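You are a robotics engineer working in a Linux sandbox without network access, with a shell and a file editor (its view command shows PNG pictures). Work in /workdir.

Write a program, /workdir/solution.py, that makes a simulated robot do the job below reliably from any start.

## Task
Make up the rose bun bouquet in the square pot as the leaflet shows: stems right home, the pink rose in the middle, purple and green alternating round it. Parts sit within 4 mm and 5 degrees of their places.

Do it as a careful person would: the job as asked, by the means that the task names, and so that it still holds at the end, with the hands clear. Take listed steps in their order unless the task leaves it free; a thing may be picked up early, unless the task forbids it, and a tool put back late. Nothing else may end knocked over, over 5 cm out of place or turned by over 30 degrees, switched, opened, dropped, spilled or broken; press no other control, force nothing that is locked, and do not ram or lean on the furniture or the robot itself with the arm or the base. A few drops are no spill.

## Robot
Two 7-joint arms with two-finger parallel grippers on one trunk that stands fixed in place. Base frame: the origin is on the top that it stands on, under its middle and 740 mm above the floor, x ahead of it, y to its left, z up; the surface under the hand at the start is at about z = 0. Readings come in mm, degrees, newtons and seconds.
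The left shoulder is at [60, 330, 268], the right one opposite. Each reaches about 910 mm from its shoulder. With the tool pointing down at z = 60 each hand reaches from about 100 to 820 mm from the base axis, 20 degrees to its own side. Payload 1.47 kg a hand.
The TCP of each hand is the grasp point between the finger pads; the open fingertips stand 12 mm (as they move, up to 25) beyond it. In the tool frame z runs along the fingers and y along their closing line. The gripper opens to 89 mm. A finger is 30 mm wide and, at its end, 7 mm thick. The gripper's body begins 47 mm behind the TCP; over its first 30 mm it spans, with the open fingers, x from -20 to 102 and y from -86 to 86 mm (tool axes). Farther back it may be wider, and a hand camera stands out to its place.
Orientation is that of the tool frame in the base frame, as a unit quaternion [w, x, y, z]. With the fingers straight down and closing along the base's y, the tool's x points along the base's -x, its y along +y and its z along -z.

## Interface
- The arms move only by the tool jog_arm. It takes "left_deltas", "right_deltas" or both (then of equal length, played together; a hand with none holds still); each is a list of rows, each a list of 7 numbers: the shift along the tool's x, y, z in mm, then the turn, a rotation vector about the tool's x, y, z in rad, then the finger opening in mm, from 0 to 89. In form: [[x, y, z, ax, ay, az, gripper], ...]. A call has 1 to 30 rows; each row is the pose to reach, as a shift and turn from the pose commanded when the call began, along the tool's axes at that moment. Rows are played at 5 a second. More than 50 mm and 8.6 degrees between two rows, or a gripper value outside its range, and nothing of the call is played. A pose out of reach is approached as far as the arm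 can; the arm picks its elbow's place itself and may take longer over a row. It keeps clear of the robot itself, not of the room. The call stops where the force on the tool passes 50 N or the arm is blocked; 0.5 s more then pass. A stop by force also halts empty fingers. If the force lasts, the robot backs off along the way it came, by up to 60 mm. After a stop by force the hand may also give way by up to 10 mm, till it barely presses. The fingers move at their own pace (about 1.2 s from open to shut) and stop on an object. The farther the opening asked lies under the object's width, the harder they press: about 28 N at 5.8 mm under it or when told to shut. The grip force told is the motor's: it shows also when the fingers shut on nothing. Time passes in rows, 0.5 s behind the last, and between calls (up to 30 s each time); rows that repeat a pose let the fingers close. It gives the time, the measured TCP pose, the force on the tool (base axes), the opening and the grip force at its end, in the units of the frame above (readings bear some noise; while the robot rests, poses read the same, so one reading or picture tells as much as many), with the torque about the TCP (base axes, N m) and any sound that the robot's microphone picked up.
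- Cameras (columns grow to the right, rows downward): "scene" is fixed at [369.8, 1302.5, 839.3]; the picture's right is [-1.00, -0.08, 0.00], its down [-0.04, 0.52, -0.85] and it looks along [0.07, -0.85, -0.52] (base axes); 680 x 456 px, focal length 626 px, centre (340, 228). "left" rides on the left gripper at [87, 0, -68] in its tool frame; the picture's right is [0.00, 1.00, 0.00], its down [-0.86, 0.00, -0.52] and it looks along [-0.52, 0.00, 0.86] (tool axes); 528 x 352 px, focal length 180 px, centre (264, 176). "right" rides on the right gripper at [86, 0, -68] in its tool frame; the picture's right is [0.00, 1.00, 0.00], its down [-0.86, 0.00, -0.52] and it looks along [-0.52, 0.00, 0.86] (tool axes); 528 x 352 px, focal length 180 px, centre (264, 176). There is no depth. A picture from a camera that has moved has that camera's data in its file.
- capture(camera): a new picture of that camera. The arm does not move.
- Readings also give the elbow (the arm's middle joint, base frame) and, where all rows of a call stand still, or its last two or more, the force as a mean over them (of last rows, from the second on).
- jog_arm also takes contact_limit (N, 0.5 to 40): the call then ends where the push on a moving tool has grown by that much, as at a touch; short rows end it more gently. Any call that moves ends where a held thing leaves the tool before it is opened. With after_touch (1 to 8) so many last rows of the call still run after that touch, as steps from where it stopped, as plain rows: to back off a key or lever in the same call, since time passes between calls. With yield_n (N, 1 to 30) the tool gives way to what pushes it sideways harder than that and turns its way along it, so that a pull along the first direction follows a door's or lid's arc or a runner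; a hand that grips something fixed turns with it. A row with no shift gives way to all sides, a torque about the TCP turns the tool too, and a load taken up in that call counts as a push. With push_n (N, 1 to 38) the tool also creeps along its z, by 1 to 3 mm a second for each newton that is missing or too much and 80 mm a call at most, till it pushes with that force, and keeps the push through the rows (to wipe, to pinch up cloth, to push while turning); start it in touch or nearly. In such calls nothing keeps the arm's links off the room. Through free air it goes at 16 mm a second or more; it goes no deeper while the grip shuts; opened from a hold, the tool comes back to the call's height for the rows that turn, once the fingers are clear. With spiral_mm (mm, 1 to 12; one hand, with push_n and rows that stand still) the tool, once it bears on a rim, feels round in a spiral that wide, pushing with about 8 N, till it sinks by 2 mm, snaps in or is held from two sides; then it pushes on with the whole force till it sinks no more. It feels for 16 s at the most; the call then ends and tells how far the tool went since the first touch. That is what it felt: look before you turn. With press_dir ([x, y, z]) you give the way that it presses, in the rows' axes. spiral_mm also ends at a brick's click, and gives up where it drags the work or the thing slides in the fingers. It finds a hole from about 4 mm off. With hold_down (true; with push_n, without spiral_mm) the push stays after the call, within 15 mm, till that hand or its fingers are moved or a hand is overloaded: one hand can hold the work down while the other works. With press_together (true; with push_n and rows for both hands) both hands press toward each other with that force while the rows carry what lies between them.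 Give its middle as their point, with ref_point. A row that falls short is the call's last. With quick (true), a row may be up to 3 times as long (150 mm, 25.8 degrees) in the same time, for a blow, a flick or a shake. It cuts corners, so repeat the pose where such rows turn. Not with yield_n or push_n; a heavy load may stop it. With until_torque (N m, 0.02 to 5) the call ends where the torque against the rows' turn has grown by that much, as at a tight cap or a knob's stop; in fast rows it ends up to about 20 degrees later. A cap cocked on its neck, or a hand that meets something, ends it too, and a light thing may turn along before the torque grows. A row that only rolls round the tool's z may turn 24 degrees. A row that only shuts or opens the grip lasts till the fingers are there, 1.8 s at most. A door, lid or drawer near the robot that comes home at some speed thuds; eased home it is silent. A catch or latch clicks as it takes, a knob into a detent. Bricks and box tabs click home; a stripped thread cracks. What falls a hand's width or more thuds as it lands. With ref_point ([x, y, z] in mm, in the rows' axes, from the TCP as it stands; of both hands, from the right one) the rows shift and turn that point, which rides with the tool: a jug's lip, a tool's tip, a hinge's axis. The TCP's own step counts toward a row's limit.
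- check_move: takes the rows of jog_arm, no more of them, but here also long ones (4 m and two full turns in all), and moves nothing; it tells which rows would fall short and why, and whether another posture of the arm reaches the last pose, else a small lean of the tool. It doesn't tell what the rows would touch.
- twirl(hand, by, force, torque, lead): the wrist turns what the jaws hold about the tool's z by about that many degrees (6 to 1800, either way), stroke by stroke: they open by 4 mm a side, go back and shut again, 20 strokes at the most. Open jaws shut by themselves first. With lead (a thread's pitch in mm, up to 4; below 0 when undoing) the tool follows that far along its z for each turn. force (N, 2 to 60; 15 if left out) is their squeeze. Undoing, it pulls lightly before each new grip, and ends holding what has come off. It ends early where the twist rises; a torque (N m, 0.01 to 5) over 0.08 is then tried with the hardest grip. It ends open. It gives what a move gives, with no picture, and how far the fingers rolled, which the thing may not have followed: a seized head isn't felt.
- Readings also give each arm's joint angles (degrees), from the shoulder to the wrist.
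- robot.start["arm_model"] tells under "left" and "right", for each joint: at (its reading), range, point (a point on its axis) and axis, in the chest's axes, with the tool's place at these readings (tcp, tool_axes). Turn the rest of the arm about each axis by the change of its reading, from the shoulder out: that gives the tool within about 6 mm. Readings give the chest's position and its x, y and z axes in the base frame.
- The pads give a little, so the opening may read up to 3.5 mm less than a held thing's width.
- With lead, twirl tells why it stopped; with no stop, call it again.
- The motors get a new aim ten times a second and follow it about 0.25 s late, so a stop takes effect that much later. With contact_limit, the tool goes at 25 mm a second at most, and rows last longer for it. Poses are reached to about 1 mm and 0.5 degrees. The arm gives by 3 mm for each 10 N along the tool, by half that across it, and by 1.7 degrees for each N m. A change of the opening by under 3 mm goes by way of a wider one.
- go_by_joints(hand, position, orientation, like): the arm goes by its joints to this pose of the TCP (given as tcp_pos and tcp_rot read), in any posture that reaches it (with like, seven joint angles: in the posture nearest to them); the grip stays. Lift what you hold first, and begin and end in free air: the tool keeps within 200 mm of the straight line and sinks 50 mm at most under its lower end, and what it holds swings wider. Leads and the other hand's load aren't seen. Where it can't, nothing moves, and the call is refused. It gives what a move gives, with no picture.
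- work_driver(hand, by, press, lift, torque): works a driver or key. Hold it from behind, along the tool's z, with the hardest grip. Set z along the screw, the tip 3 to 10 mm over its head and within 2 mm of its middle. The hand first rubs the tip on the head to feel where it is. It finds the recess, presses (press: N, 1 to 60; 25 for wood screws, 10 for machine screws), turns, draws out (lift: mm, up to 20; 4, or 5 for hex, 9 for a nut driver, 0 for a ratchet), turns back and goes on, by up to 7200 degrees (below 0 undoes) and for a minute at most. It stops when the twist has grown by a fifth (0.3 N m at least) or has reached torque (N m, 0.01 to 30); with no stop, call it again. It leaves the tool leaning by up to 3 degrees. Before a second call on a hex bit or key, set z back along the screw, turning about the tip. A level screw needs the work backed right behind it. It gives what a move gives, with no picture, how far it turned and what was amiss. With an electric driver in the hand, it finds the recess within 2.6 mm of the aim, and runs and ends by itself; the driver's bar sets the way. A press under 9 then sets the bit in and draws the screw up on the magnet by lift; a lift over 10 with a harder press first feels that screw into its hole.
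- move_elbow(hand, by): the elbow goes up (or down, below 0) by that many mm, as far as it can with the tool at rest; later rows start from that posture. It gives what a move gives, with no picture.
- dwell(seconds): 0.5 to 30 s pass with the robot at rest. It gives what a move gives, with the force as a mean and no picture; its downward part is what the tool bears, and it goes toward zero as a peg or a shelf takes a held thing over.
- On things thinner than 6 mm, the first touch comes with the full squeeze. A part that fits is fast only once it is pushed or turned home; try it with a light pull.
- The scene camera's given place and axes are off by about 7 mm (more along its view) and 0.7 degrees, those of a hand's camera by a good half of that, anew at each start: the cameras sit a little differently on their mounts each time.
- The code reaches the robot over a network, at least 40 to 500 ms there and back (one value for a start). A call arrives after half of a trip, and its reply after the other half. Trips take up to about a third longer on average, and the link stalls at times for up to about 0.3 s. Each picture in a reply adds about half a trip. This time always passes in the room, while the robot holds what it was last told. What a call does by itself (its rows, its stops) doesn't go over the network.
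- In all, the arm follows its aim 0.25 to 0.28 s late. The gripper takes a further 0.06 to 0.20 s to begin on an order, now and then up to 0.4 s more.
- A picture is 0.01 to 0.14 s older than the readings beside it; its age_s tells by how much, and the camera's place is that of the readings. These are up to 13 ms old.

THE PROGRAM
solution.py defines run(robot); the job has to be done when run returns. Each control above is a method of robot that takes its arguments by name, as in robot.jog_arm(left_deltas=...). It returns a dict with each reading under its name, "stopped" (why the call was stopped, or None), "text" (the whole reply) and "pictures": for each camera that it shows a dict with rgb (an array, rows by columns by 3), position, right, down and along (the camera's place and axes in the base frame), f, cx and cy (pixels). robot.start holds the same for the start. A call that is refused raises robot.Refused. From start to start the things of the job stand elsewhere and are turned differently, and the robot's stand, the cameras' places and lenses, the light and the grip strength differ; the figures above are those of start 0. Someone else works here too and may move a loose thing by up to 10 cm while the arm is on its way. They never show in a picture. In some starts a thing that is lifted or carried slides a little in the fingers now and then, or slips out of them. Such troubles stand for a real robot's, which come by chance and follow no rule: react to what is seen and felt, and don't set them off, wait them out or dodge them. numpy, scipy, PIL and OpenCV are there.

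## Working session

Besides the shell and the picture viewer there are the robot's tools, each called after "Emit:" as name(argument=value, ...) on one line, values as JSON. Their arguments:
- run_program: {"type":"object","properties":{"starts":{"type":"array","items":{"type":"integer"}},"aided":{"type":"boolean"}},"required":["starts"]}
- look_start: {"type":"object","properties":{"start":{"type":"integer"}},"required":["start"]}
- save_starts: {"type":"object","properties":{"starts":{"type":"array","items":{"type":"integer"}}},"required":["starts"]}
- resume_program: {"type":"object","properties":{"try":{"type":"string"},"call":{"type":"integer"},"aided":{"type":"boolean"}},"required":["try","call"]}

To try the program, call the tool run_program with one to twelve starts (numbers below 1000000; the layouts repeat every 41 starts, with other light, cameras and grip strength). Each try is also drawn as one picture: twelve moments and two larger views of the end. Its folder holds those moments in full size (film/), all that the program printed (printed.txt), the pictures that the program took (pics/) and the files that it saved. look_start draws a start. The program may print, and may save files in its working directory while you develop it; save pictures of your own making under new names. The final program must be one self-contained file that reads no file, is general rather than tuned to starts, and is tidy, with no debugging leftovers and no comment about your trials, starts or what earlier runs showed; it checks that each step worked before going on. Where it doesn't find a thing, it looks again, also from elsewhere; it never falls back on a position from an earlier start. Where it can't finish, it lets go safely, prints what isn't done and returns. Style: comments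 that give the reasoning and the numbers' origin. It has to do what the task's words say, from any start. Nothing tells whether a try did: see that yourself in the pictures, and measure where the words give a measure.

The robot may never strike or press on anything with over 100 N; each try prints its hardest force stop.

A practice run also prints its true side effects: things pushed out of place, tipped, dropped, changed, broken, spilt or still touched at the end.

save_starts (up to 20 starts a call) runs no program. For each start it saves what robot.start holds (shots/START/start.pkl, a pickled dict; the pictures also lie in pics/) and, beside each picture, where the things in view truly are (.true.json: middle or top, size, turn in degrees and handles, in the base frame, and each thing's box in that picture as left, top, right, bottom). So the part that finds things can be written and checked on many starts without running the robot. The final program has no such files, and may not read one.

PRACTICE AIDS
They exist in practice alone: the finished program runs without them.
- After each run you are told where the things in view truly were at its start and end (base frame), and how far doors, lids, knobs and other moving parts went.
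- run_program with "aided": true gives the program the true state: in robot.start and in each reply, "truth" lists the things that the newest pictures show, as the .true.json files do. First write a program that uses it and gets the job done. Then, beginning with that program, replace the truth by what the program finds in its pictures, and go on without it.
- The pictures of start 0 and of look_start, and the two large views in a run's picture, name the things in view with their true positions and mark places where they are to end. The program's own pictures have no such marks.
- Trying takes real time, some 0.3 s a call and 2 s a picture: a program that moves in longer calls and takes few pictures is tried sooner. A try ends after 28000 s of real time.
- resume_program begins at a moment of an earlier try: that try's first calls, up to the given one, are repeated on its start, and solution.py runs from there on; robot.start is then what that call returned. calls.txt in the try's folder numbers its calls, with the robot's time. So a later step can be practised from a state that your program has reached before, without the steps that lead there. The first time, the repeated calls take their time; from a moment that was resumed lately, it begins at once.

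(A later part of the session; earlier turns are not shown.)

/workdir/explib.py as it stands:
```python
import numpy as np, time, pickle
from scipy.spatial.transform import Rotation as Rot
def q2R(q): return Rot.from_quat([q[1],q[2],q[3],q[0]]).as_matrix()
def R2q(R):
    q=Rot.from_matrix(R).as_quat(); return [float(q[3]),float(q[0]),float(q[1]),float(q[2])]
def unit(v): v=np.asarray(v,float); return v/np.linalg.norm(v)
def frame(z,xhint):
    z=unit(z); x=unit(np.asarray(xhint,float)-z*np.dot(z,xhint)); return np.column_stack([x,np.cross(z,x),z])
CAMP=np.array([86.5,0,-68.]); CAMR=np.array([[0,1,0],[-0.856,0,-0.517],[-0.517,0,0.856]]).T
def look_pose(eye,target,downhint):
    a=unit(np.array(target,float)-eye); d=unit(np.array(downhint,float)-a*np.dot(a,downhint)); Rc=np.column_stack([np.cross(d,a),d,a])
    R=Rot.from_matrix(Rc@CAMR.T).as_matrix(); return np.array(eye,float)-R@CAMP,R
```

View /workdir/v/a.png

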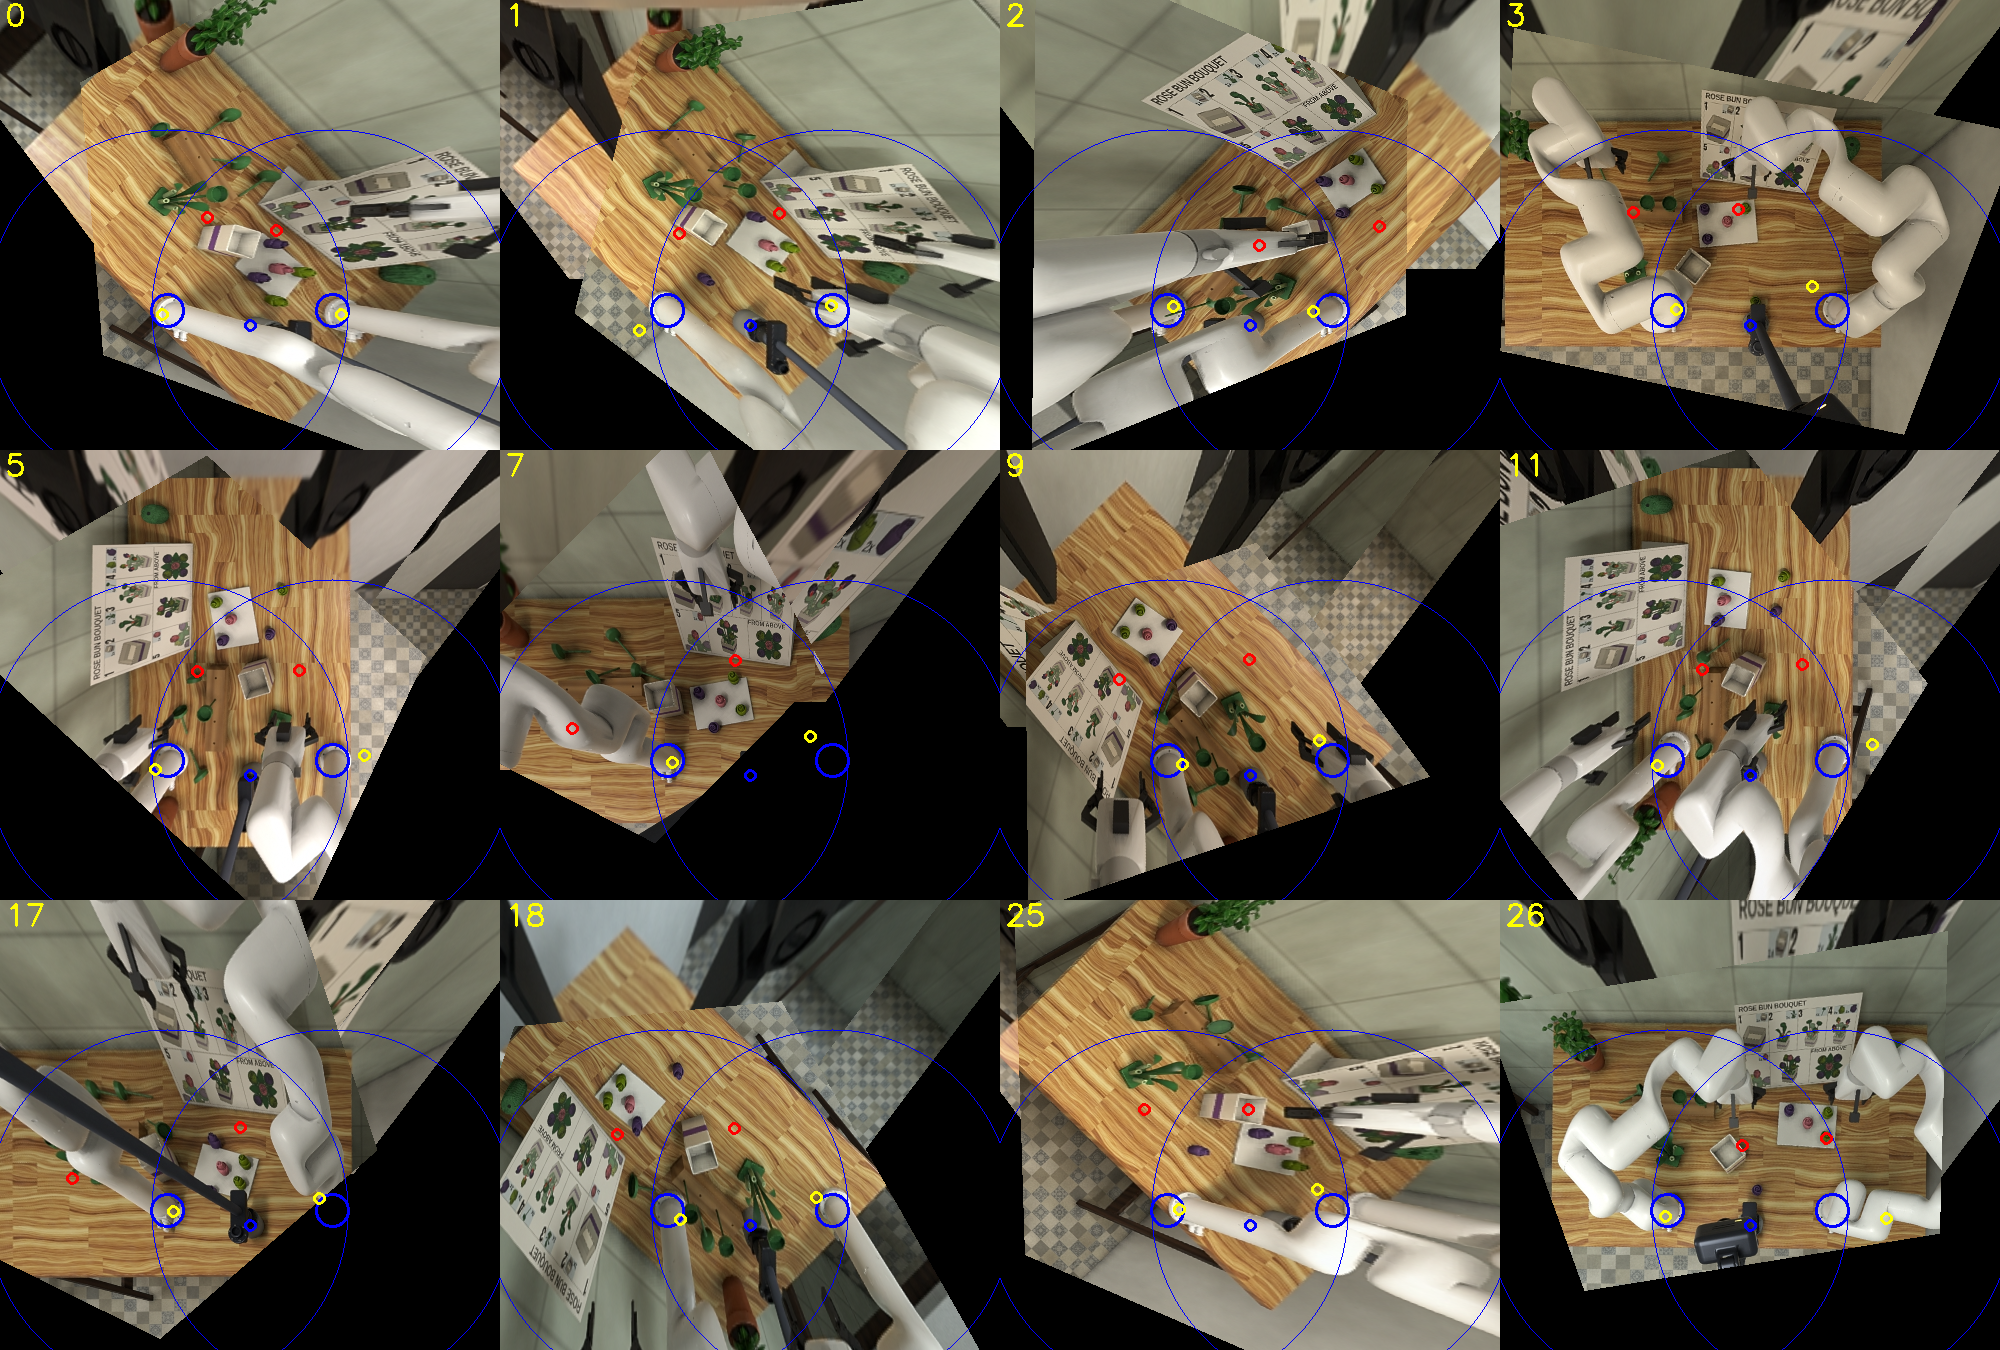

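```bash
cd /workdir; cat >> explib.py <<'E'
def rodr(axis,ang):
    K=np.array([[0,-axis[2],axis[1]],[axis[2],0,-axis[0]],[-axis[1],axis[0],0]])
    return np.eye(3)+np.sin(ang)[:,None,None]*K+(1-np.cos(ang))[:,None,None]*(K@K)
class Arm:
    def __init__(s,start,h):
        m=start['arm_model'][h]; s.h=h
        c=np.array(start['chest position'],float)
        s.at=np.radians(m['at']); s.lo,s.hi=np.radians(m['range']).T
        s.pt=np.array(m['point'])+c; s.ax=np.array([unit(a) for a in m['axis']])
        s.tcp=np.array(m['tcp'])+c; s.R=Rot.from_matrix(np.array(m['tool_axes']).T).as_matrix()
    def fk(s,q):
        q=np.atleast_2d(q); n=len(q); R=np.tile(np.eye(3),(n,1,1)); t=np.zeros((n,3)); P=[];A=[]
        for i in range(7):
            p=R@s.pt[i]+t; P.append(p); A.append(R@s.ax[i])
            R=R@rodr(s.ax[i],q[:,i]-s.at[i]); t=p-R@s.pt[i]
        return R@s.tcp+t,R@s.R,np.stack(P,1),np.stack(A,1)
    def ik(s,p,R,q,it=60):
        q=np.array(np.atleast_2d(q))
        for k in range(it):
            t,Rt,P,A=s.fk(q)
            e=np.hstack([(p-t)/300,Rot.from_matrix(R@Rt.transpose(0,2,1)).as_rotvec()])
            J=np.concatenate([np.cross(A,t[:,None]-P)/300,A],2).transpose(0,2,1)
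            d0=np.zeros_like(q)
            if k<it-10: d0[:,2]=-0.3*q[:,2]
            dq=d0+(J.transpose(0,2,1)@np.linalg.solve(J@J.transpose(0,2,1)+0.003*np.eye(6),(e-(J@d0[...,None])[...,0])[...,None]))[...,0]
            dq*=np.minimum(1,0.4/(np.abs(dq).max(1)+1e-9))[:,None]
            q=np.clip(q+dq,s.lo+.05,s.hi-.05)
        return q,np.linalg.norm(e,axis=1)
    def solve(s,p,R,cur):
        az=np.arctan2(*(p-s.pt[0])[1::-1])*s.ax[0][2]
        seeds=[cur]+[[az,.3,0,1.8,a,b,c] for a in(0,1.5,-1.5) for b in (1.2,-0.8) for c in(-2.5,-1,1,2.5)]
        q,e=s.ik(p,R,seeds)
        _,_,P,_=s.fk(q)
        c=1e3*(e>2e-3)+np.abs(q[:,2])*3+np.abs(q[:,4])+np.abs(q-cur).sum(1)*.3-P[:,3,2]/100
        i=c.argmin(); return q[i] if e[i]<2e-3 else None
class Ex:
    def __init__(s,robot):
        s.r=robot; s.arm={h:Arm(robot.start,h) for h in('left','right')}; s.last=robot.start; s.log=[]; s.cmd={}; s.w={h:89 for h in s.arm}
        for h in s.arm: s.cmd[h]=s.pose(h)
    def pose(s,h): return np.array(s.last[h+'_tcp_pos']),q2R(s.last[h+'_tcp_rot'])
    def q(s,h): return np.radians(s.last[h+'_joint angles'])
    def go(s,h,p,R):
        p=np.array(p,float); q=s.arm[h].solve(p,R,s.q(h))
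        if q is None: print('no ik',h,p); return False
        try: s.last=s.r.go_by_joints(hand=h,position=p.tolist(),orientation=R2q(R),like=np.degrees(q).tolist())
        except s.r.Refused as e: print('refused',h,p,e); return False
        s.cmd[h]=(p,R)
        print('go',h,p.round(1),np.degrees(q).round(),np.round(s.last[h+'_joint angles']),s.last['stopped'],(s.pose(h)[0]-p).round(1),'fk',(s.arm[h].fk(s.q(h))[0][0]-s.pose(h)[0]).round(1)); return True
    def line(s,h,p,R=None,w=None,step=25,hold=0,**kw):
        p0,R0=s.cmd[h]; R=R0 if R is None else R; p=np.array(p,float)
        if w is not None: s.w[h]=w
        d=R0.T@(p-p0); rv=Rot.from_matrix(R0.T@R).as_rotvec()
        n=int(max(1,np.ceil(np.linalg.norm(d)/step),np.ceil(np.linalg.norm(rv)/.12)))
        rows=[[*(d*k/n),*(rv*k/n),s.w[h]] for k in range(1,n+1)]; rows+=[rows[-1]]*hold
        s.last=s.r.jog_arm(**{h+'_deltas':[[float(x) for x in r] for r in rows]},**kw); s.cmd[h]=(p,R)
        if s.last['stopped']: s.cmd[h]=s.pose(h)
        L=s.last; print('line',h,p.round(1),'err',(s.pose(h)[0]-p).round(1),L['stopped'],'F',L[h+'_ft_force'],'w',L[h+'_width'],L[h+'_finger_force'],{k:v for k,v in L.items() if 'sound' in k or 'hear' in k})
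    def cap(s,h,tag=''):
        r=s.r.capture(camera=h); s.log.append(dict(tag=tag,h=h,pic=r['pictures'][h],rd={k:v for k,v in s.last.items() if k not in('pictures','truth')},truth=r.get('truth')))
        return r
    def view(s,h,eye,tg,dh,tag=''):
        if s.go(h,*look_pose(np.array(eye,float),tg,dh)): s.cap(h,tag)
    def save(s): pickle.dump(s.log,open('log.pkl','wb'))
DOWN=np.array([[-1,0,0],[0,1,0],[0,0,-1.]])
def Rz(a): return Rot.from_euler('z',a,degrees=True).as_matrix()
E
cat explib.py > solution.py; cat >> solution.py <<'E'
def run(robot):
    e=Ex(robot)
    print(robot.capture(camera='scene').keys())
    # calibration views of bare table, start 26
    C=np.array([230,-20,0.])
    e.go('right',[300,-450,400],Rz(-30)@DOWN)
    e.go('left',[300,250,400],DOWN)
    for eye,tg,az in [([250,100,420],[250,100,0],-30),([300,0,400],[300,0,0],-90),([350,100,380],[300,100,0],-140),([350,200,400],[300,100,0],160),([200,200,350],[350,100,0],-30),([300,-50,330],[300,-50,0],-70)]:
        e.view('left',eye,tg,Rz(az)@[1,0,0],'cal')
    # holder
    H=np.array([278,321,0.])
    for az in (163+45,163+45+90,163+45+180,163+45+135,163+45+45):
        d=Rz(az)@[1,0,0]
        e.go('left',H+[50,-100,380],Rz(-45)@DOWN)
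        e.view('left',H+d*130+[0,0,300],H+[0,0,90],-d,'holder')
    e.go('left',[350,250,400],Rz(-30)@DOWN)
    # look at right gripper
    G=np.array([350,-100,400.])
    for az,w in((0,89),(90,89),(90,50),(90,0),(180,50),(45,50)):
        e.go('right',G,Rz(az)@DOWN); e.line('right',G,w=w,hold=2)
        e.view('left',G+[0,230,60],G+[0,0,60],[0,0,1],'grip')
        e.cap('right','own')
    e.cap('scene')
    e.save()
E
```

```text
(no output)
```

Emit:
run_program(starts=[26], aided=true)

```text
start 26: the program ran to its end; ended at 112 s after 61 calls; force stops 0; side effects: none; picture: runs/005_start26/film.png
truly, at the start (base frame, mm): square gift pot middle [264.0, 85.0, 44.0], turned -51.0 degrees; stem holder middle [278.0, 321.0, 82.0], turned 163.0 degrees; pink steamed rose middle [399.0, -222.0, 29.0], turned -93.0 degrees; cupped stem middle [503.0, 478.0, 15.0], turned 19.0 degrees; purple steamed rose middle [137.0, -27.0, 21.0], turned 33.0 degrees; cupped stem middle [572.0, 166.0, 15.0], turned -160.0 degrees; green steamed rose middle [347.0, -294.0, 29.0], turned -23.0 degrees; cupped stem middle [454.0, 261.0, 66.0], turned -91.0 degrees; purple steamed rose middle [450.0, -150.0, 29.0], turned 47.0 degrees; cupped stem middle [452.0, 179.0, 66.0], turned -91.0 degrees; green steamed rose middle [441.0, -299.0, 29.0], turned 117.0 degrees; bun board middle [399.0, -222.0, 4.0], turned -93.0 degrees; leaflet middle [652.0, -165.0, 133.0], turned -84.0 degrees
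truly, at the end (base frame, mm): square gift pot middle [264.0, 85.0, 44.0], turned -51.0 degrees; stem holder middle [278.0, 321.0, 82.0], turned 163.0 degrees; pink steamed rose middle [399.0, -222.0, 29.0], turned -93.0 degrees; cupped stem middle [503.0, 478.0, 15.0], turned 19.0 degrees; purple steamed rose middle [137.0, -27.0, 21.0], turned 33.0 degrees; cupped stem middle [572.0, 166.0, 15.0], turned -160.0 degrees; green steamed rose middle [347.0, -294.0, 29.0], turned -23.0 degrees; cupped stem middle [454.0, 261.0, 66.0], turned -91.0 degrees; purple steamed rose middle [450.0, -150.0, 29.0], turned 47.0 degrees; cupped stem middle [452.0, 179.0, 66.0], turned -91.0 degrees; green steamed rose middle [441.0, -299.0, 29.0], turned 117.0 degrees; bun board middle [399.0, -222.0, 4.0], turned -93.0 degrees; leaflet middle [652.0, -165.0, 133.0], turned -84.0 degrees
] None [ 0.4 -0.4  0.1] fk [-0.2  0.3  0. ]
go left [265.5 280.1 233. ] [ 14. -57.  -0. 158.  -1.  78. -92.] [ 14. -57.   0. 158.  -0.  78. -93.] None [-0.1 -0.   0.2] fk [-0.1  0.2  0. ]
go left [350. 250. 400.] [ 15. -32.  -0. 118.  -0.  94. 165.] [ 15. -32.   0. 118.   0.  94. 166.] None [ 0.  -0.2  0.2] fk [-0.3  0.3 -0.4]
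go right [ 350. -100.  400.] [  38.  -19.   -0.  108.    0.   91. -142.] [  38.  -19.    0.  108.    0.   91. -142.] None [-0.1 -1.4 -0.1] fk [0.2 0.1 0.6]
line right [ 350. -100.  400.] err [-0.1 -0.6 -0.2] None F [-0.3, -0.3, -0.3] w 88.9 0.2 {}
go left [350.   27.1 498.9] [ 22. -32.  -0. 123.  57.  71. 101.] [ 21. -32.   0. 123.  57.  72. 100.] None [-0.2 -0.1  0. ] fk [0.4 0.6 0.5]
go right [ 350. -100.  400.] [ 38. -19.   0. 108.   0.  91. 128.] [ 34. -19.   4. 108.   1.  91. 127.] None [-0.1 -0.2  0. ] fk [-0.3  0.4  0.3]
line right [ 350. -100.  400.] err [-0.1 -0.2  0. ] None F [0.5, -0.6, -0.1] w 88.9 0.0 {}
go left [350.   27.1 498.9] [ 21. -32.   0. 123.  57.  71. 100.] [ 21. -32.   0. 123.  57.  71. 101.] None [-0.2 -0.5  0.2] fk [-0.3 -0.1  0.3]
go right [ 350. -100.  400.] [ 38. -19.   0. 108.   0.  91. 128.] [ 34. -19.   4. 108.   1.  91. 127.] None [-0.1 -0.2  0. ] fk [-0.3  0.4  0.3]
line right [ 350. -100.  400.] err [-0.1 -0.2  0. ] None F [0.7, -0.6, 0.4] w 49.9 0.1 {}
go left [350.   27.1 498.9] [ 21. -32.   0. 123.  57.  71. 100.] [ 21. -32.   0. 123.  57.  71. 101.] None [-0.2 -0.5  0.2] fk [-0.3 -0.1  0.3]
go right [ 350. -100.  400.] [ 38. -19.   0. 108.   0.  91. 128.] [ 34. -19.   4. 108.   1.  91. 127.] None [-0.1 -0.2  0. ] fk [-0.3  0.4  0.3]
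line right [ 350. -100.  400.] err [-0.1 -0.2  0. ] None F [0.0, 0.6, 1.2] w 0.0 23.2 {}
go left [350.   27.1 498.9] [ 21. -32.   0. 123.  57.  71. 100.] [ 21. -32.   0. 123.  57.  71. 101.] None [-0.2 -0.5  0.2] fk [-0.3 -0.1  0.3]
go right [ 350. -100.  400.] [ 38. -19.   0. 108.   0.  91.  38.] [ 37. -19.   1. 108.   0.  91.  38.] None [ 0.1  0.4 -0.1] fk [ 0.1  0.1 -0.5]
line right [ 350. -100.  400.] err [ 0.1  0.2 -0.2] None F [1.2, 0.4, -0.4] w 50.1 0.1 {}
go left [350.   27.1 498.9] [ 21. -32.   0. 123.  57.  71. 100.] [ 21. -32.   0. 123.  57.  71. 101.] None [-0.2 -0.5  0.2] fk [-0.3 -0.1  0.3]
no ik right [ 350. -100.  400.]
line right [ 350. -100.  400.] err [ 0.1  0.2 -0.2] None F [0.1, -0.4, 0.1] w 50.1 0.0 {}
go left [350.   27.1 498.9] [ 21. -32.   0. 123.  57.  71. 100.] [ 21. -32.   0. 123.  57.  71. 101.] None [-0.2 -0.5  0.2] fk [-0.3 -0.1  0.3]
```

```bash
cd /workdir; head -22 runs/005_start26/printed.txt | cut -c1-200; cat > dump.py <<'E'
import pickle,sys,cv2,numpy as np
# dump.py log tag cols scale out
L=pickle.load(open(sys.argv[1],'rb'))
ims=[]
for i,l in enumerate(L):
    if l['tag'] in sys.argv[2].split(',') or str(i) in sys.argv[2].split(','):
        im=cv2.resize(l['pic']['rgb'][...,::-1],None,fx=float(sys.argv[4]),fy=float(sys.argv[4]),interpolation=cv2.INTER_CUBIC); cv2.putText(im,str(i),(3,20),0,.7,(0,255,255),2); ims.append(im)
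c=int(sys.argv[3])
while len(ims)%c: ims.append(ims[0]*0)
cv2.imwrite(sys.argv[5],np.vstack([np.hstack(ims[i:i+c]) for i in range(0,len(ims),c)]))
E
python3 dump.py runs/005_start26/log.pkl grip 3 1.25 v/a.png; python3 dump.py runs/005_start26/log.pkl cal,holder 4 0.95 v/b.png
```

```text
dict_keys(['stopped', 'text', 'taken', 'truth', 'pictures'])
go right [ 300. -450.  400.] [  -5.  -39.  -12.  121.   -8.   97. -166.] [  -3.  -40.  -14.  121.   -9.   98. -165.] None [-0.2  0.1  0.6] fk [ 0.1 -0.  -0.3]
go left [300. 250. 400.] [  18.  -41.    0.  123.    0.   98. -162.] [  20.  -41.   -1.  123.   -1.   98. -160.] None [-0.3  0.4 -0.4] fk [0.3 0.3 0.1]
go left [283.7  80.6 317.1] [  43.   -2.   -0.  104.    7.  108. -167.] [  40.   -2.    2.  105.    7.  108. -167.] None [-0.1  0.8 -0.1] fk [ 0.1  0.2 -0.1]
go left [300.  -38.9 297.1] [ 65.  16.   0.  85. -13. 107. 154.] [ 64.  17.   1.  85. -14. 107. 154.] None [ 0.1 -0.2 -0.2] fk [-0.3  0.2  0.1]
go left [307.1  74.9 281.8] [ 61. -18.  -0. 128. -24.  81. 107.] [ 61. -18.   0. 128. -24.  81. 106.] None [0.2 0.4 0.2] fk [0.2 0.1 0.2]
go left [301.2 188.8 302. ] [ 22. -70.  -0. 164.  15.  57.   1.] [ 22. -71.  -0. 164.  15.  57.   1.] None [-0.4  0.2  0.1] fk [-0.1 -0.3  0.1]
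go left [269.5 157.1 276.3] [  39.  -38.   -1.  142.    2.   80. -172.] [  40.  -38.   -2.  142.    1.   80. -171.] None [ 0.1  0.2 -0.1] fk [0.  0.3 0.1]
go left [313.3 -86.5 227.1] [ 61.  31.  -0.  74.  -5. 106. 171.] [ 63.  31.  -3.  74.  -4. 106. 170.] None [-0.3  0.2  0. ] fk [ 0.4  0.1 -0.2]
go left [328. 221. 380.] [ 22. -35.  -0. 123.  -0.  92. 157.] [ 19. -35.   2. 123.   1.  92. 156.] None [-0.1  0.2  0.2] fk [-0.2 -0.4 -0.2]
go left [240.2 300.9 233. ] [  10.  -65.    0.  161.   -0.   83. -142.] [  10.  -65.    0.  161.   -0.   83. -142.] None [ 0.2 -0.  -0.4] fk [-0.2  0.3  0.2]
go left [328. 221. 380.] [ 22. -35.   0. 123.   0.  92. 157.] [ 19. -35.   2. 123.   1.  92. 156.] None [-0.4  0.4  0. ] fk [-0.4 -0.1  0.4]
go left [298.1 283.2 233. ] [ 12. -48.   0. 154.  -1.  74. -50.] [ 12. -48.  -1. 154.  -1.  74. -50.] None [ 0.3  0.6 -0.3] fk [-0.6 -0.1 -0.1]
go left [328. 221. 380.] [ 22. -35.   0. 123.   0.  92. 157.] [ 19. -35.   2. 123.   1.  92. 156.] None [-0.4 -0.2  0.4] fk [0.  0.3 0.1]
go left [315.8 341.1 233. ] [ -3. -44.  -0. 153.   0.  72.  25.] [ -3. -44.   0. 153.   0.  72.  25.] None [-0.5  0.2 -0.2] fk [-0.3  0.2  0. ]
go left [328. 221. 380.] [ 22. -35.   0. 123.   0.  92. 157.] [ 19. -35.   2. 123.   1.  92. 156.] None [-0.1 -0.2  0.5] fk [-0.1 -0.3  0.2]
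go left [318.9 308.5 233. ] [  5. -43.   0. 152.  -0.  72. -12.] [  5. -43.  -0. 152.  -0.  72. -12.] None [-0.4  0.  -0.3] fk [-0.   0.1  0.4]
go left [328. 221. 380.] [ 22. -35.   0. 123.   0.  92. 157.] [ 19. -35.   2. 123.   1.  92. 156.] None [ 0.4 -0.4  0.1] fk [-0.2  0.3  0. ]
go left [265.5 280.1 233. ] [ 14. -57.  -0. 158.  -1.  78. -92.] [ 14. -57.   0. 158.  -0.  78. -93.] None [-0.1 -0.   0.2] fk [-0.1  0.2  0. ]
go left [350. 250. 400.] [ 15. -32.  -0. 118.  -0.  94. 165.] [ 15. -32.   0. 118.   0.  94. 166.] None [ 0.  -0.2  0.2] fk [-0.3  0.3 -0.4]
go right [ 350. -100.  400.] [  38.  -19.   -0.  108.    0.   91. -142.] [  38.  -19.    0.  108.    0.   91. -142.] None [-0.1 -1.4 -0.1] fk [0.2 0.1 0.6]
line right [ 350. -100.  400.] err [-0.1 -0.6 -0.2] None F [-0.3, -0.3, -0.3] w 88.9 0.2 {}
```

View /workdir/v/a.png

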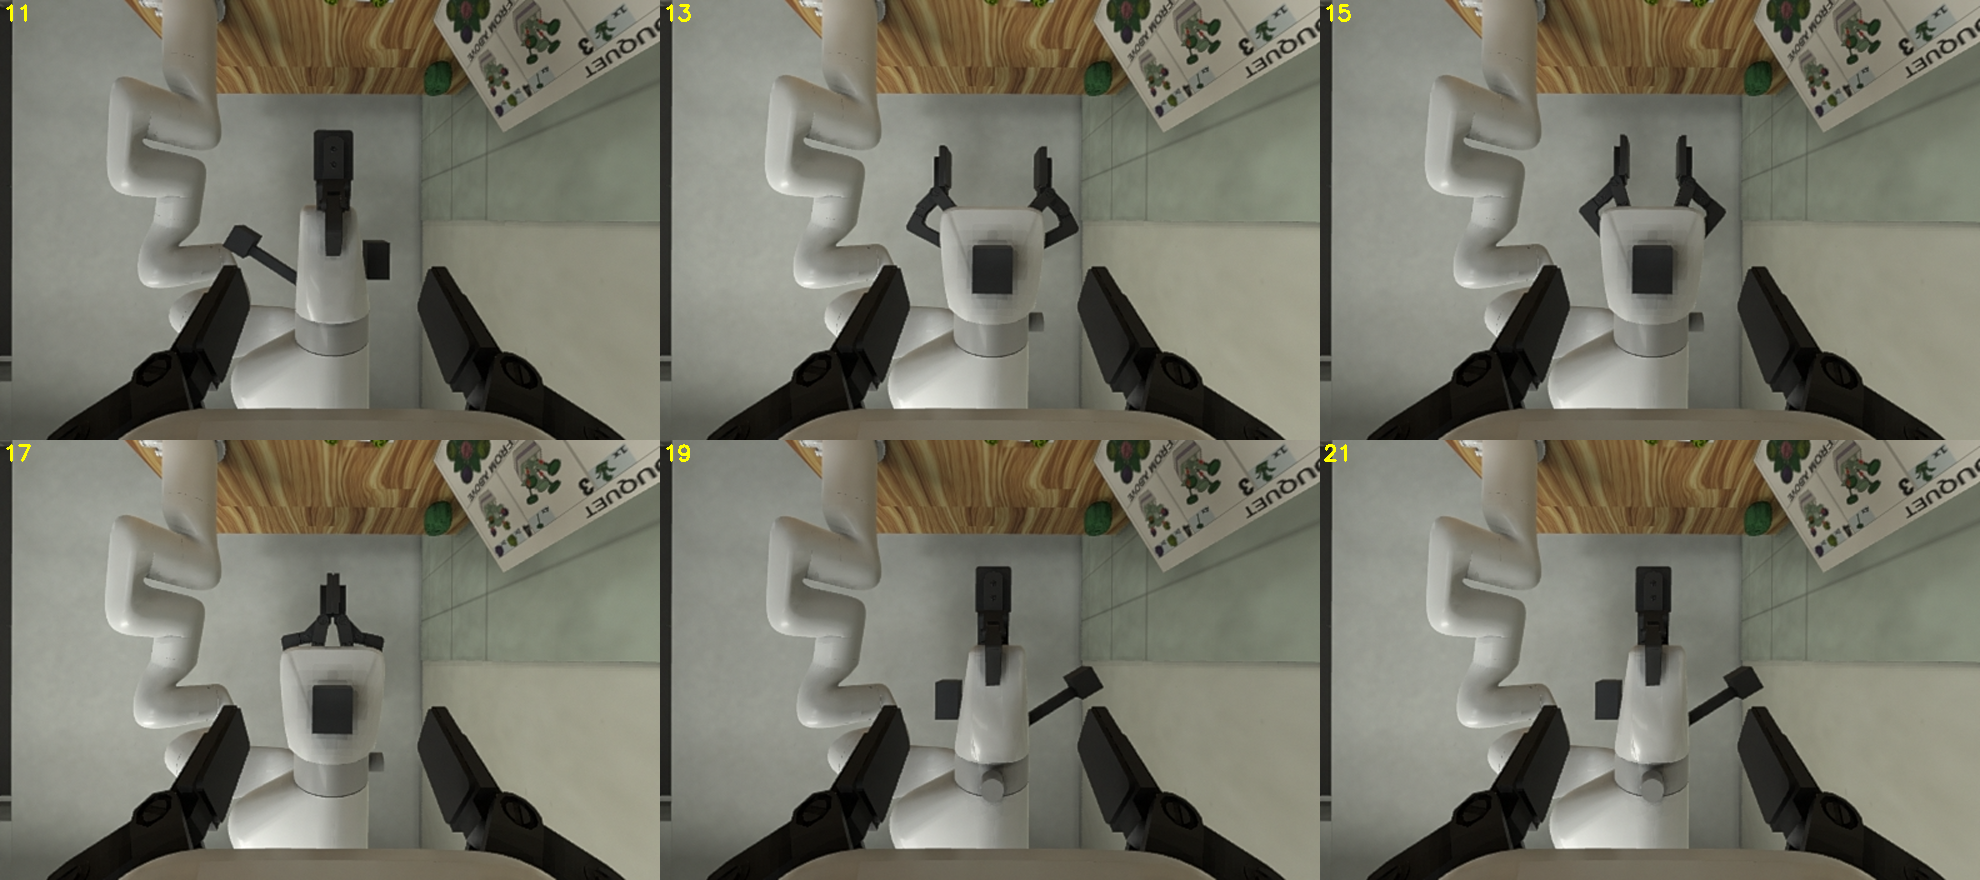

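View /workdir/v/b.png

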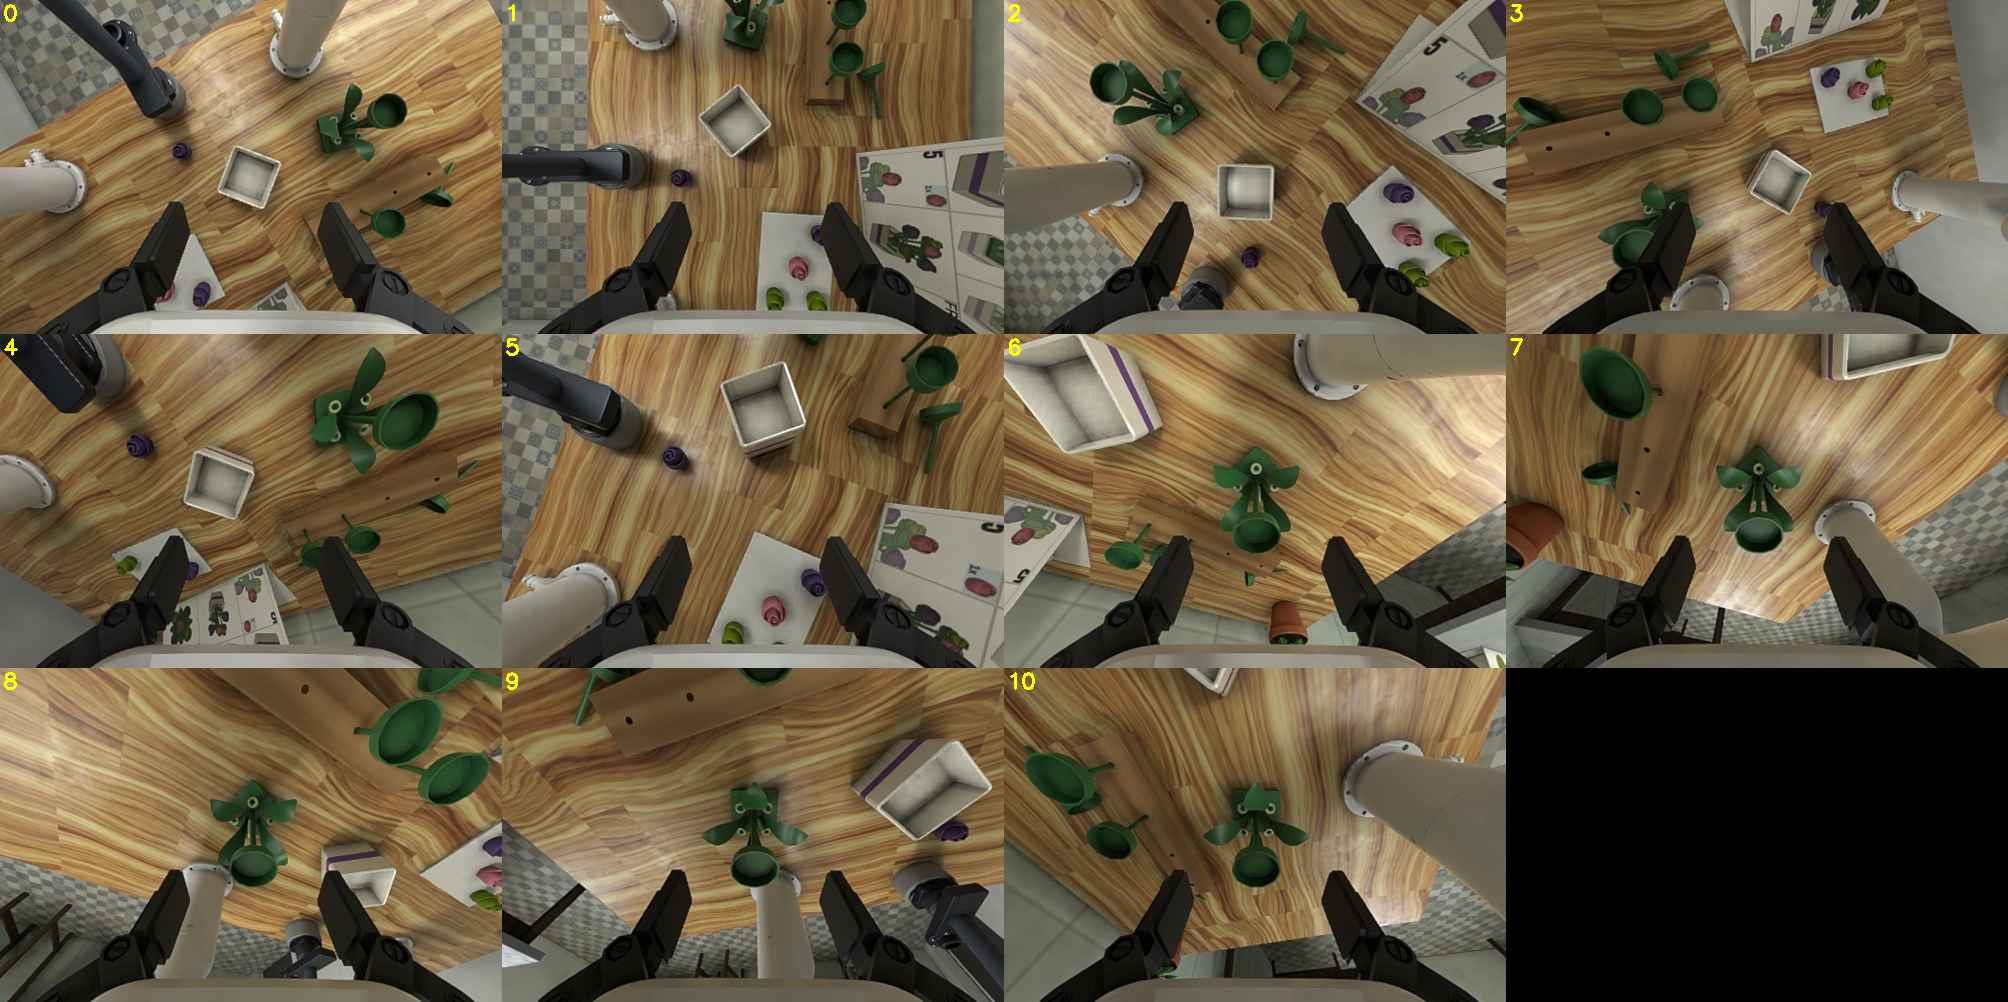

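```bash
cd /workdir; cat > caltest.py <<'E'
import pickle,cv2,numpy as np,sys,time
from explib import *
from scipy.optimize import least_squares
def cam0(p):
    R=np.column_stack([p['right'],p['down'],p['along']]); u,s,vt=np.linalg.svd(R); return np.array(p['position'],float),u@vt
def cam(p,x):
    t,R=cam0(p); return t+R@x[:3],R@Rot.from_rotvec(x[3:6]/300).as_matrix()
def proj(p,x,X):
    t,R=cam(p,x); d=(X-t)@R; z=np.maximum(d[...,2:],1e-3); return d[...,:2]/z*p['f']+[p['cx']-.5,p['cy']-.5]
def back(p,x,uv):
    t,R=cam(p,x); n=(uv-[p['cx']-.5,p['cy']-.5])/p['f']
    if len(x)>7: n=(n+x[9:11]/180)*(1+x[7]/300+x[8]/300*(n**2).sum(1,keepdims=True))
    d=np.c_[n,np.ones(len(n))]@R.T; return t+d*((x[6]-t[2])/d[:,2:])
def wood(rgb):
    h=cv2.cvtColor(cv2.GaussianBlur(rgb,(0,0),1),cv2.COLOR_RGB2HSV)
    m=(h[...,0]>5)&(h[...,0]<27)&(h[...,1]>75)&(h[...,2]>50); m[322:]=0; return m
def calib(P,nx=7,verbose=True):
    x=np.zeros(11); res=1.5
    for it in range(3):
        c=np.mean([p['position'] for p in P],0)
        g=np.stack(np.meshgrid(c[0]+np.arange(-450,450,res),c[1]+np.arange(-450,450,res)),-1); G=np.dstack([g,np.full(g.shape[:2],x[6])])
        O=[]
        for p in P:
            uv=proj(p,x,G).astype('f4'); gr=np.log(p['rgb'][...,1].astype('f4')+8)
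            im=cv2.remap(gr,uv,None,cv2.INTER_CUBIC); m=cv2.remap(wood(p['rgb']).astype('u1'),uv,None,cv2.INTER_NEAREST)
            im=cv2.GaussianBlur(im,(0,0),1.0); im=im-cv2.GaussianBlur(im,(0,0),5)
            t,R=cam(p,x); m[np.linalg.norm(G-t,axis=2)>t[2]*1.6]=0
            O.append((np.clip(128+im*500,0,255).astype('u1'),cv2.erode(m,np.ones((27,27),'u1'))))
        M=[]
        for i in range(len(P)):
            for j in range(i):
                m=O[i][1]&O[j][1]
                a=cv2.goodFeaturesToTrack(O[i][0],200,0.05,10,mask=m,blockSize=15)
                if a is None: continue
                b,st,err=cv2.calcOpticalFlowPyrLK(O[i][0],O[j][0],a,None,winSize=(25,25),maxLevel=2 if it==0 else 0)
                ok=(st[:,0]==1)&(err[:,0]<14)
                if ok.sum()<3: continue
                w=lambda a:np.c_[g[0,0]+a[ok,0]*res,np.full(ok.sum(),x[6])]
                M.append((i,j,proj(P[i],x,w(a)),proj(P[j],x,w(b))))
        def f(y):
            y=np.r_[y,np.zeros(11-len(y))]
            return np.concatenate([(back(P[i],y,a)-back(P[j],y,b))[:,:2].ravel() for i,j,a,b in M])
        r=least_squares(f,x[:nx],loss='cauchy',f_scale=2 if it==0 else .4); x=np.r_[r.x,np.zeros(11-nx)]
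        if verbose: print(it,len(r.fun)//2,np.median(abs(r.fun)).round(3),x.round(2),np.sqrt(np.diag(np.linalg.inv(r.jac.T@r.jac))).round(2)*.3)
    if verbose:
      for i,j,a,b in M: print(i,j,len(a),np.median((back(P[i],x,a)-back(P[j],x,b))[:,:2],0).round(2),end=' | ')
    return x
if __name__=='__main__':
    L=pickle.load(open(sys.argv[1],'rb'))
    P=[l['pic'] for l in L if l['tag']=='cal']
    t=time.time();calib(P);print(time.time()-t)
    P=[l['pic'] for l in L if l['tag'] in('cal','holder')]
    calib(P);print();calib(P,11)
    for l in L[:5]:
        t,R=cam0(l['pic']); Rt=q2R(l['rd']['left_tcp_rot']); print(Rt.T@(t-l['rd']['left_tcp_pos']),Rot.from_matrix(Rt.T@R).as_rotvec(degrees=True))
E
python3 caltest.py runs/005_start26/log.pkl
```

```text
0 422 0.13 [-2.17 -1.67 -1.72 -1.43 -0.42 -1.3  -0.17  0.    0.    0.    0.  ] [0.06  0.066 0.078 0.042 0.039 0.048 0.048]
1 453 0.136 [-2.13 -1.66 -1.73 -1.43 -0.44 -1.37 -0.23  0.    0.    0.    0.  ] [0.072 0.081 0.096 0.051 0.048 0.06  0.057]
2 448 0.134 [-2.13 -1.66 -1.74 -1.42 -0.44 -1.37 -0.22  0.    0.    0.    0.  ] [0.072 0.081 0.093 0.051 0.048 0.06  0.057]
1 0 24 [ 0.02 -0.11] | 2 0 23 [ 0.16 -0.1 ] | 2 1 26 [ 0.15 -0.01] | 3 0 30 [0.14 0.01] | 3 1 37 [0.03 0.19] | 3 2 47 [-0.05  0.16] | 4 0 32 [ 0.13 -0.15] | 4 1 33 [ 0.04 -0.08] | 4 2 39 [0.01 0.03] | 4 3 26 [-0.01 -0.09] | 5 0 28 [ 0.16 -0.04] | 5 1 29 [0.14 0.2 ] | 5 2 29 [-0.03  0.14] | 5 3 24 [0.06 0.01] | 5 4 21 [0.07 0.05] | 0.8278625011444092
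0 930 0.174 [-2.23 -1.5  -1.52 -1.33 -0.39 -1.34 -0.28  0.    0.    0.    0.  ] [0.033 0.039 0.033 0.024 0.021 0.018 0.027]
1 970 0.175 [-2.12 -1.42 -1.54 -1.28 -0.45 -1.39 -0.29  0.    0.    0.    0.  ] [0.042 0.051 0.045 0.033 0.027 0.024 0.039]
2 975 0.174 [-2.11 -1.43 -1.54 -1.29 -0.46 -1.39 -0.29  0.    0.    0.    0.  ] [0.042 0.048 0.045 0.033 0.027 0.024 0.039]
1 0 27 [ 0.07 -0.17] | 2 0 24 [ 0.12 -0.14] | 2 1 26 [0.11 0.09] | 3 0 35 [ 0.14 -0.02] | 3 1 38 [0.04 0.22] | 3 2 47 [-0.03  0.17] | 4 0 34 [ 0.21 -0.16] | 4 1 35 [ 0.11 -0.07] | 4 2 42 [ 0.09 -0.01] | 4 3 29 [ 0.05 -0.12] | 5 0 28 [ 0.18 -0.16] | 5 1 29 [0.16 0.14] | 5 2 26 [0.01 0.05] | 5 3 23 [ 0.09 -0.17] | 5 4 19 [-0.02 -0.03] | 6 0 18 [0.17 0.02] | 6 1 11 [-0.02  0.1 ] | 6 2 11 [-0.11  0.18] | 6 3 7 [0.08 0.02] | 6 4 9 [-0.06 -0.05] | 6 5 12 [-0.09  0.25] | 7 0 8 [ 0.12 -0.21] | 7 1 14 [ 0.09 -0.03] | 7 2 11 [ 0.26 -0.32] | 7 3 12 [ 0.21 -0.64] | 7 4 4 [-0.12 -0.21] | 7 5 8 [-0.11 -0.38] | 7 6 10 [-0.09 -0.24] | 8 0 11 [ 0.06 -0.11] | 8 1 11 [0.02 0.14] | 8 2 17 [-0.21  0.23] | 8 3 17 [-0.02  0.12] | 8 4 8 [-0.13 -0.02] | 8 5 9 [-0.1   0.07] | 8 6 13 [-0.18  0.04] | 8 7 13 [-0.12  0.21] | 9 0 12 [ 0.26 -0.14] | 9 1 14 [0.14 0.08] | 9 2 21 [-0.14  0.13] | 9 3 23 [0.01 0.02] | 9 4 10 [ 0.06 -0.16] | 9 5 11 [ 0.12 -0.22] | 9 6 16 [-0.05 -0.18] | 9 7 17 [0.1  0.09] | 9 8 25 [0.17 0.03] | 10 0 21 [ 0.19 -0.34] | 10 1 11 [-0.04 -0.23] | 10 2 10 [-0.12 -0.11] | 10 3 10 [ 0.11 -0.17] | 10 4 25 [-0.18 -0.29] | 10 5 11 [-0.   -0.33] | 10 6 18 [-0.11 -0.45] | 10 7 10 [0.11 0.13] | 10 8 6 [0.19 0.31] | 10 9 8 [-0.09 -0.26] | 
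0 930 0.172 [-2.26 -1.53 -1.39 -1.31 -0.41 -1.33 -0.28  0.09  0.03  0.02  0.02] [0.057 0.057 0.105 0.039 0.024 0.021 0.03  0.09  0.039 0.027 0.036]
1 993 0.168 [-2.22 -1.28 -1.44 -1.37 -0.48 -1.39 -0.25  0.14  0.03  0.07 -0.12] [0.072 0.072 0.135 0.051 0.03  0.024 0.042 0.114 0.051 0.036 0.045]
2 1008 0.164 [-2.22 -1.27 -1.48 -1.38 -0.47 -1.39 -0.25  0.11  0.06  0.06 -0.13] [0.069 0.069 0.132 0.048 0.03  0.024 0.039 0.111 0.048 0.036 0.042]
1 0 27 [ 0.03 -0.17] | 2 0 26 [ 0.09 -0.16] | 2 1 25 [0.06 0.02] | 3 0 33 [ 0.11 -0.01] | 3 1 36 [0.03 0.18] | 3 2 45 [0.01 0.15] | 4 0 33 [ 0.15 -0.17] | 4 1 36 [ 0.07 -0.02] | 4 2 42 [0.08 0.01] | 4 3 28 [ 0.02 -0.06] | 5 0 28 [ 0.14 -0.19] | 5 1 31 [0.15 0.13] | 5 2 29 [0.03 0.03] | 5 3 24 [ 0.09 -0.11] | 5 4 20 [-0.01 -0.06] | 6 0 17 [ 0.12 -0.08] | 6 1 11 [-0.03  0.06] | 6 2 11 [-0.12  0.13] | 6 3 7 [ 0.05 -0.14] | 6 4 9 [-0.05 -0.12] | 6 5 12 [-0.07  0.2 ] | 7 0 7 [ 0.1  -0.21] | 7 1 15 [0.1  0.04] | 7 2 11 [ 0.26 -0.3 ] | 7 3 12 [ 0.22 -0.75] | 7 4 4 [-0.1  -0.17] | 7 5 9 [-0.11 -0.25] | 7 6 8 [-0.08 -0.22] | 8 0 14 [ 0.02 -0.11] | 8 1 11 [-0.04  0.2 ] | 8 2 18 [-0.25  0.22] | 8 3 18 [-0.08  0.01] | 8 4 8 [-0.16 -0.05] | 8 5 9 [-0.12  0.09] | 8 6 16 [-0.15  0.13] | 8 7 14 [-0.16  0.18] | 9 0 12 [ 0.22 -0.14] | 9 1 16 [0.07 0.13] | 9 2 23 [-0.14  0.15] | 9 3 24 [-0.1   0.02] | 9 4 9 [ 0.04 -0.19] | 9 5 12 [ 0.08 -0.17] | 9 6 17 [-0.09 -0.14] | 9 7 18 [0.06 0.08] | 9 8 26 [0.18 0.01] | 10 0 22 [ 0.2  -0.39] | 10 1 12 [-0.02 -0.21] | 10 2 12 [-0.07 -0.09] | 10 3 14 [ 0.11 -0.24] | 10 4 29 [-0.14 -0.33] | 10 5 13 [ 0.03 -0.26] | 10 6 20 [-0.03 -0.44] | 10 7 11 [ 0.12 -0.08] | 10 8 7 [ 0.21 -0.12] | 10 9 7 [0.01 1.34] | [ 87.67080041   1.95591199 -66.75226711] [-24.31219872 -24.40860708  87.55973164]
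[ 88.67626889  -0.50457291 -66.34685179] [-24.40286534 -24.55199859  87.56260132]
[ 87.31419593  -1.7117005  -66.75381091] [-24.395312   -24.52485713  87.64062497]
[ 85.52088527  -1.90122401 -68.46980012] [-24.4576328  -24.36034124  87.58257918]
[ 88.12385458   1.58647067 -67.46821003] [-24.38825284 -24.37603616  87.52956794]
```

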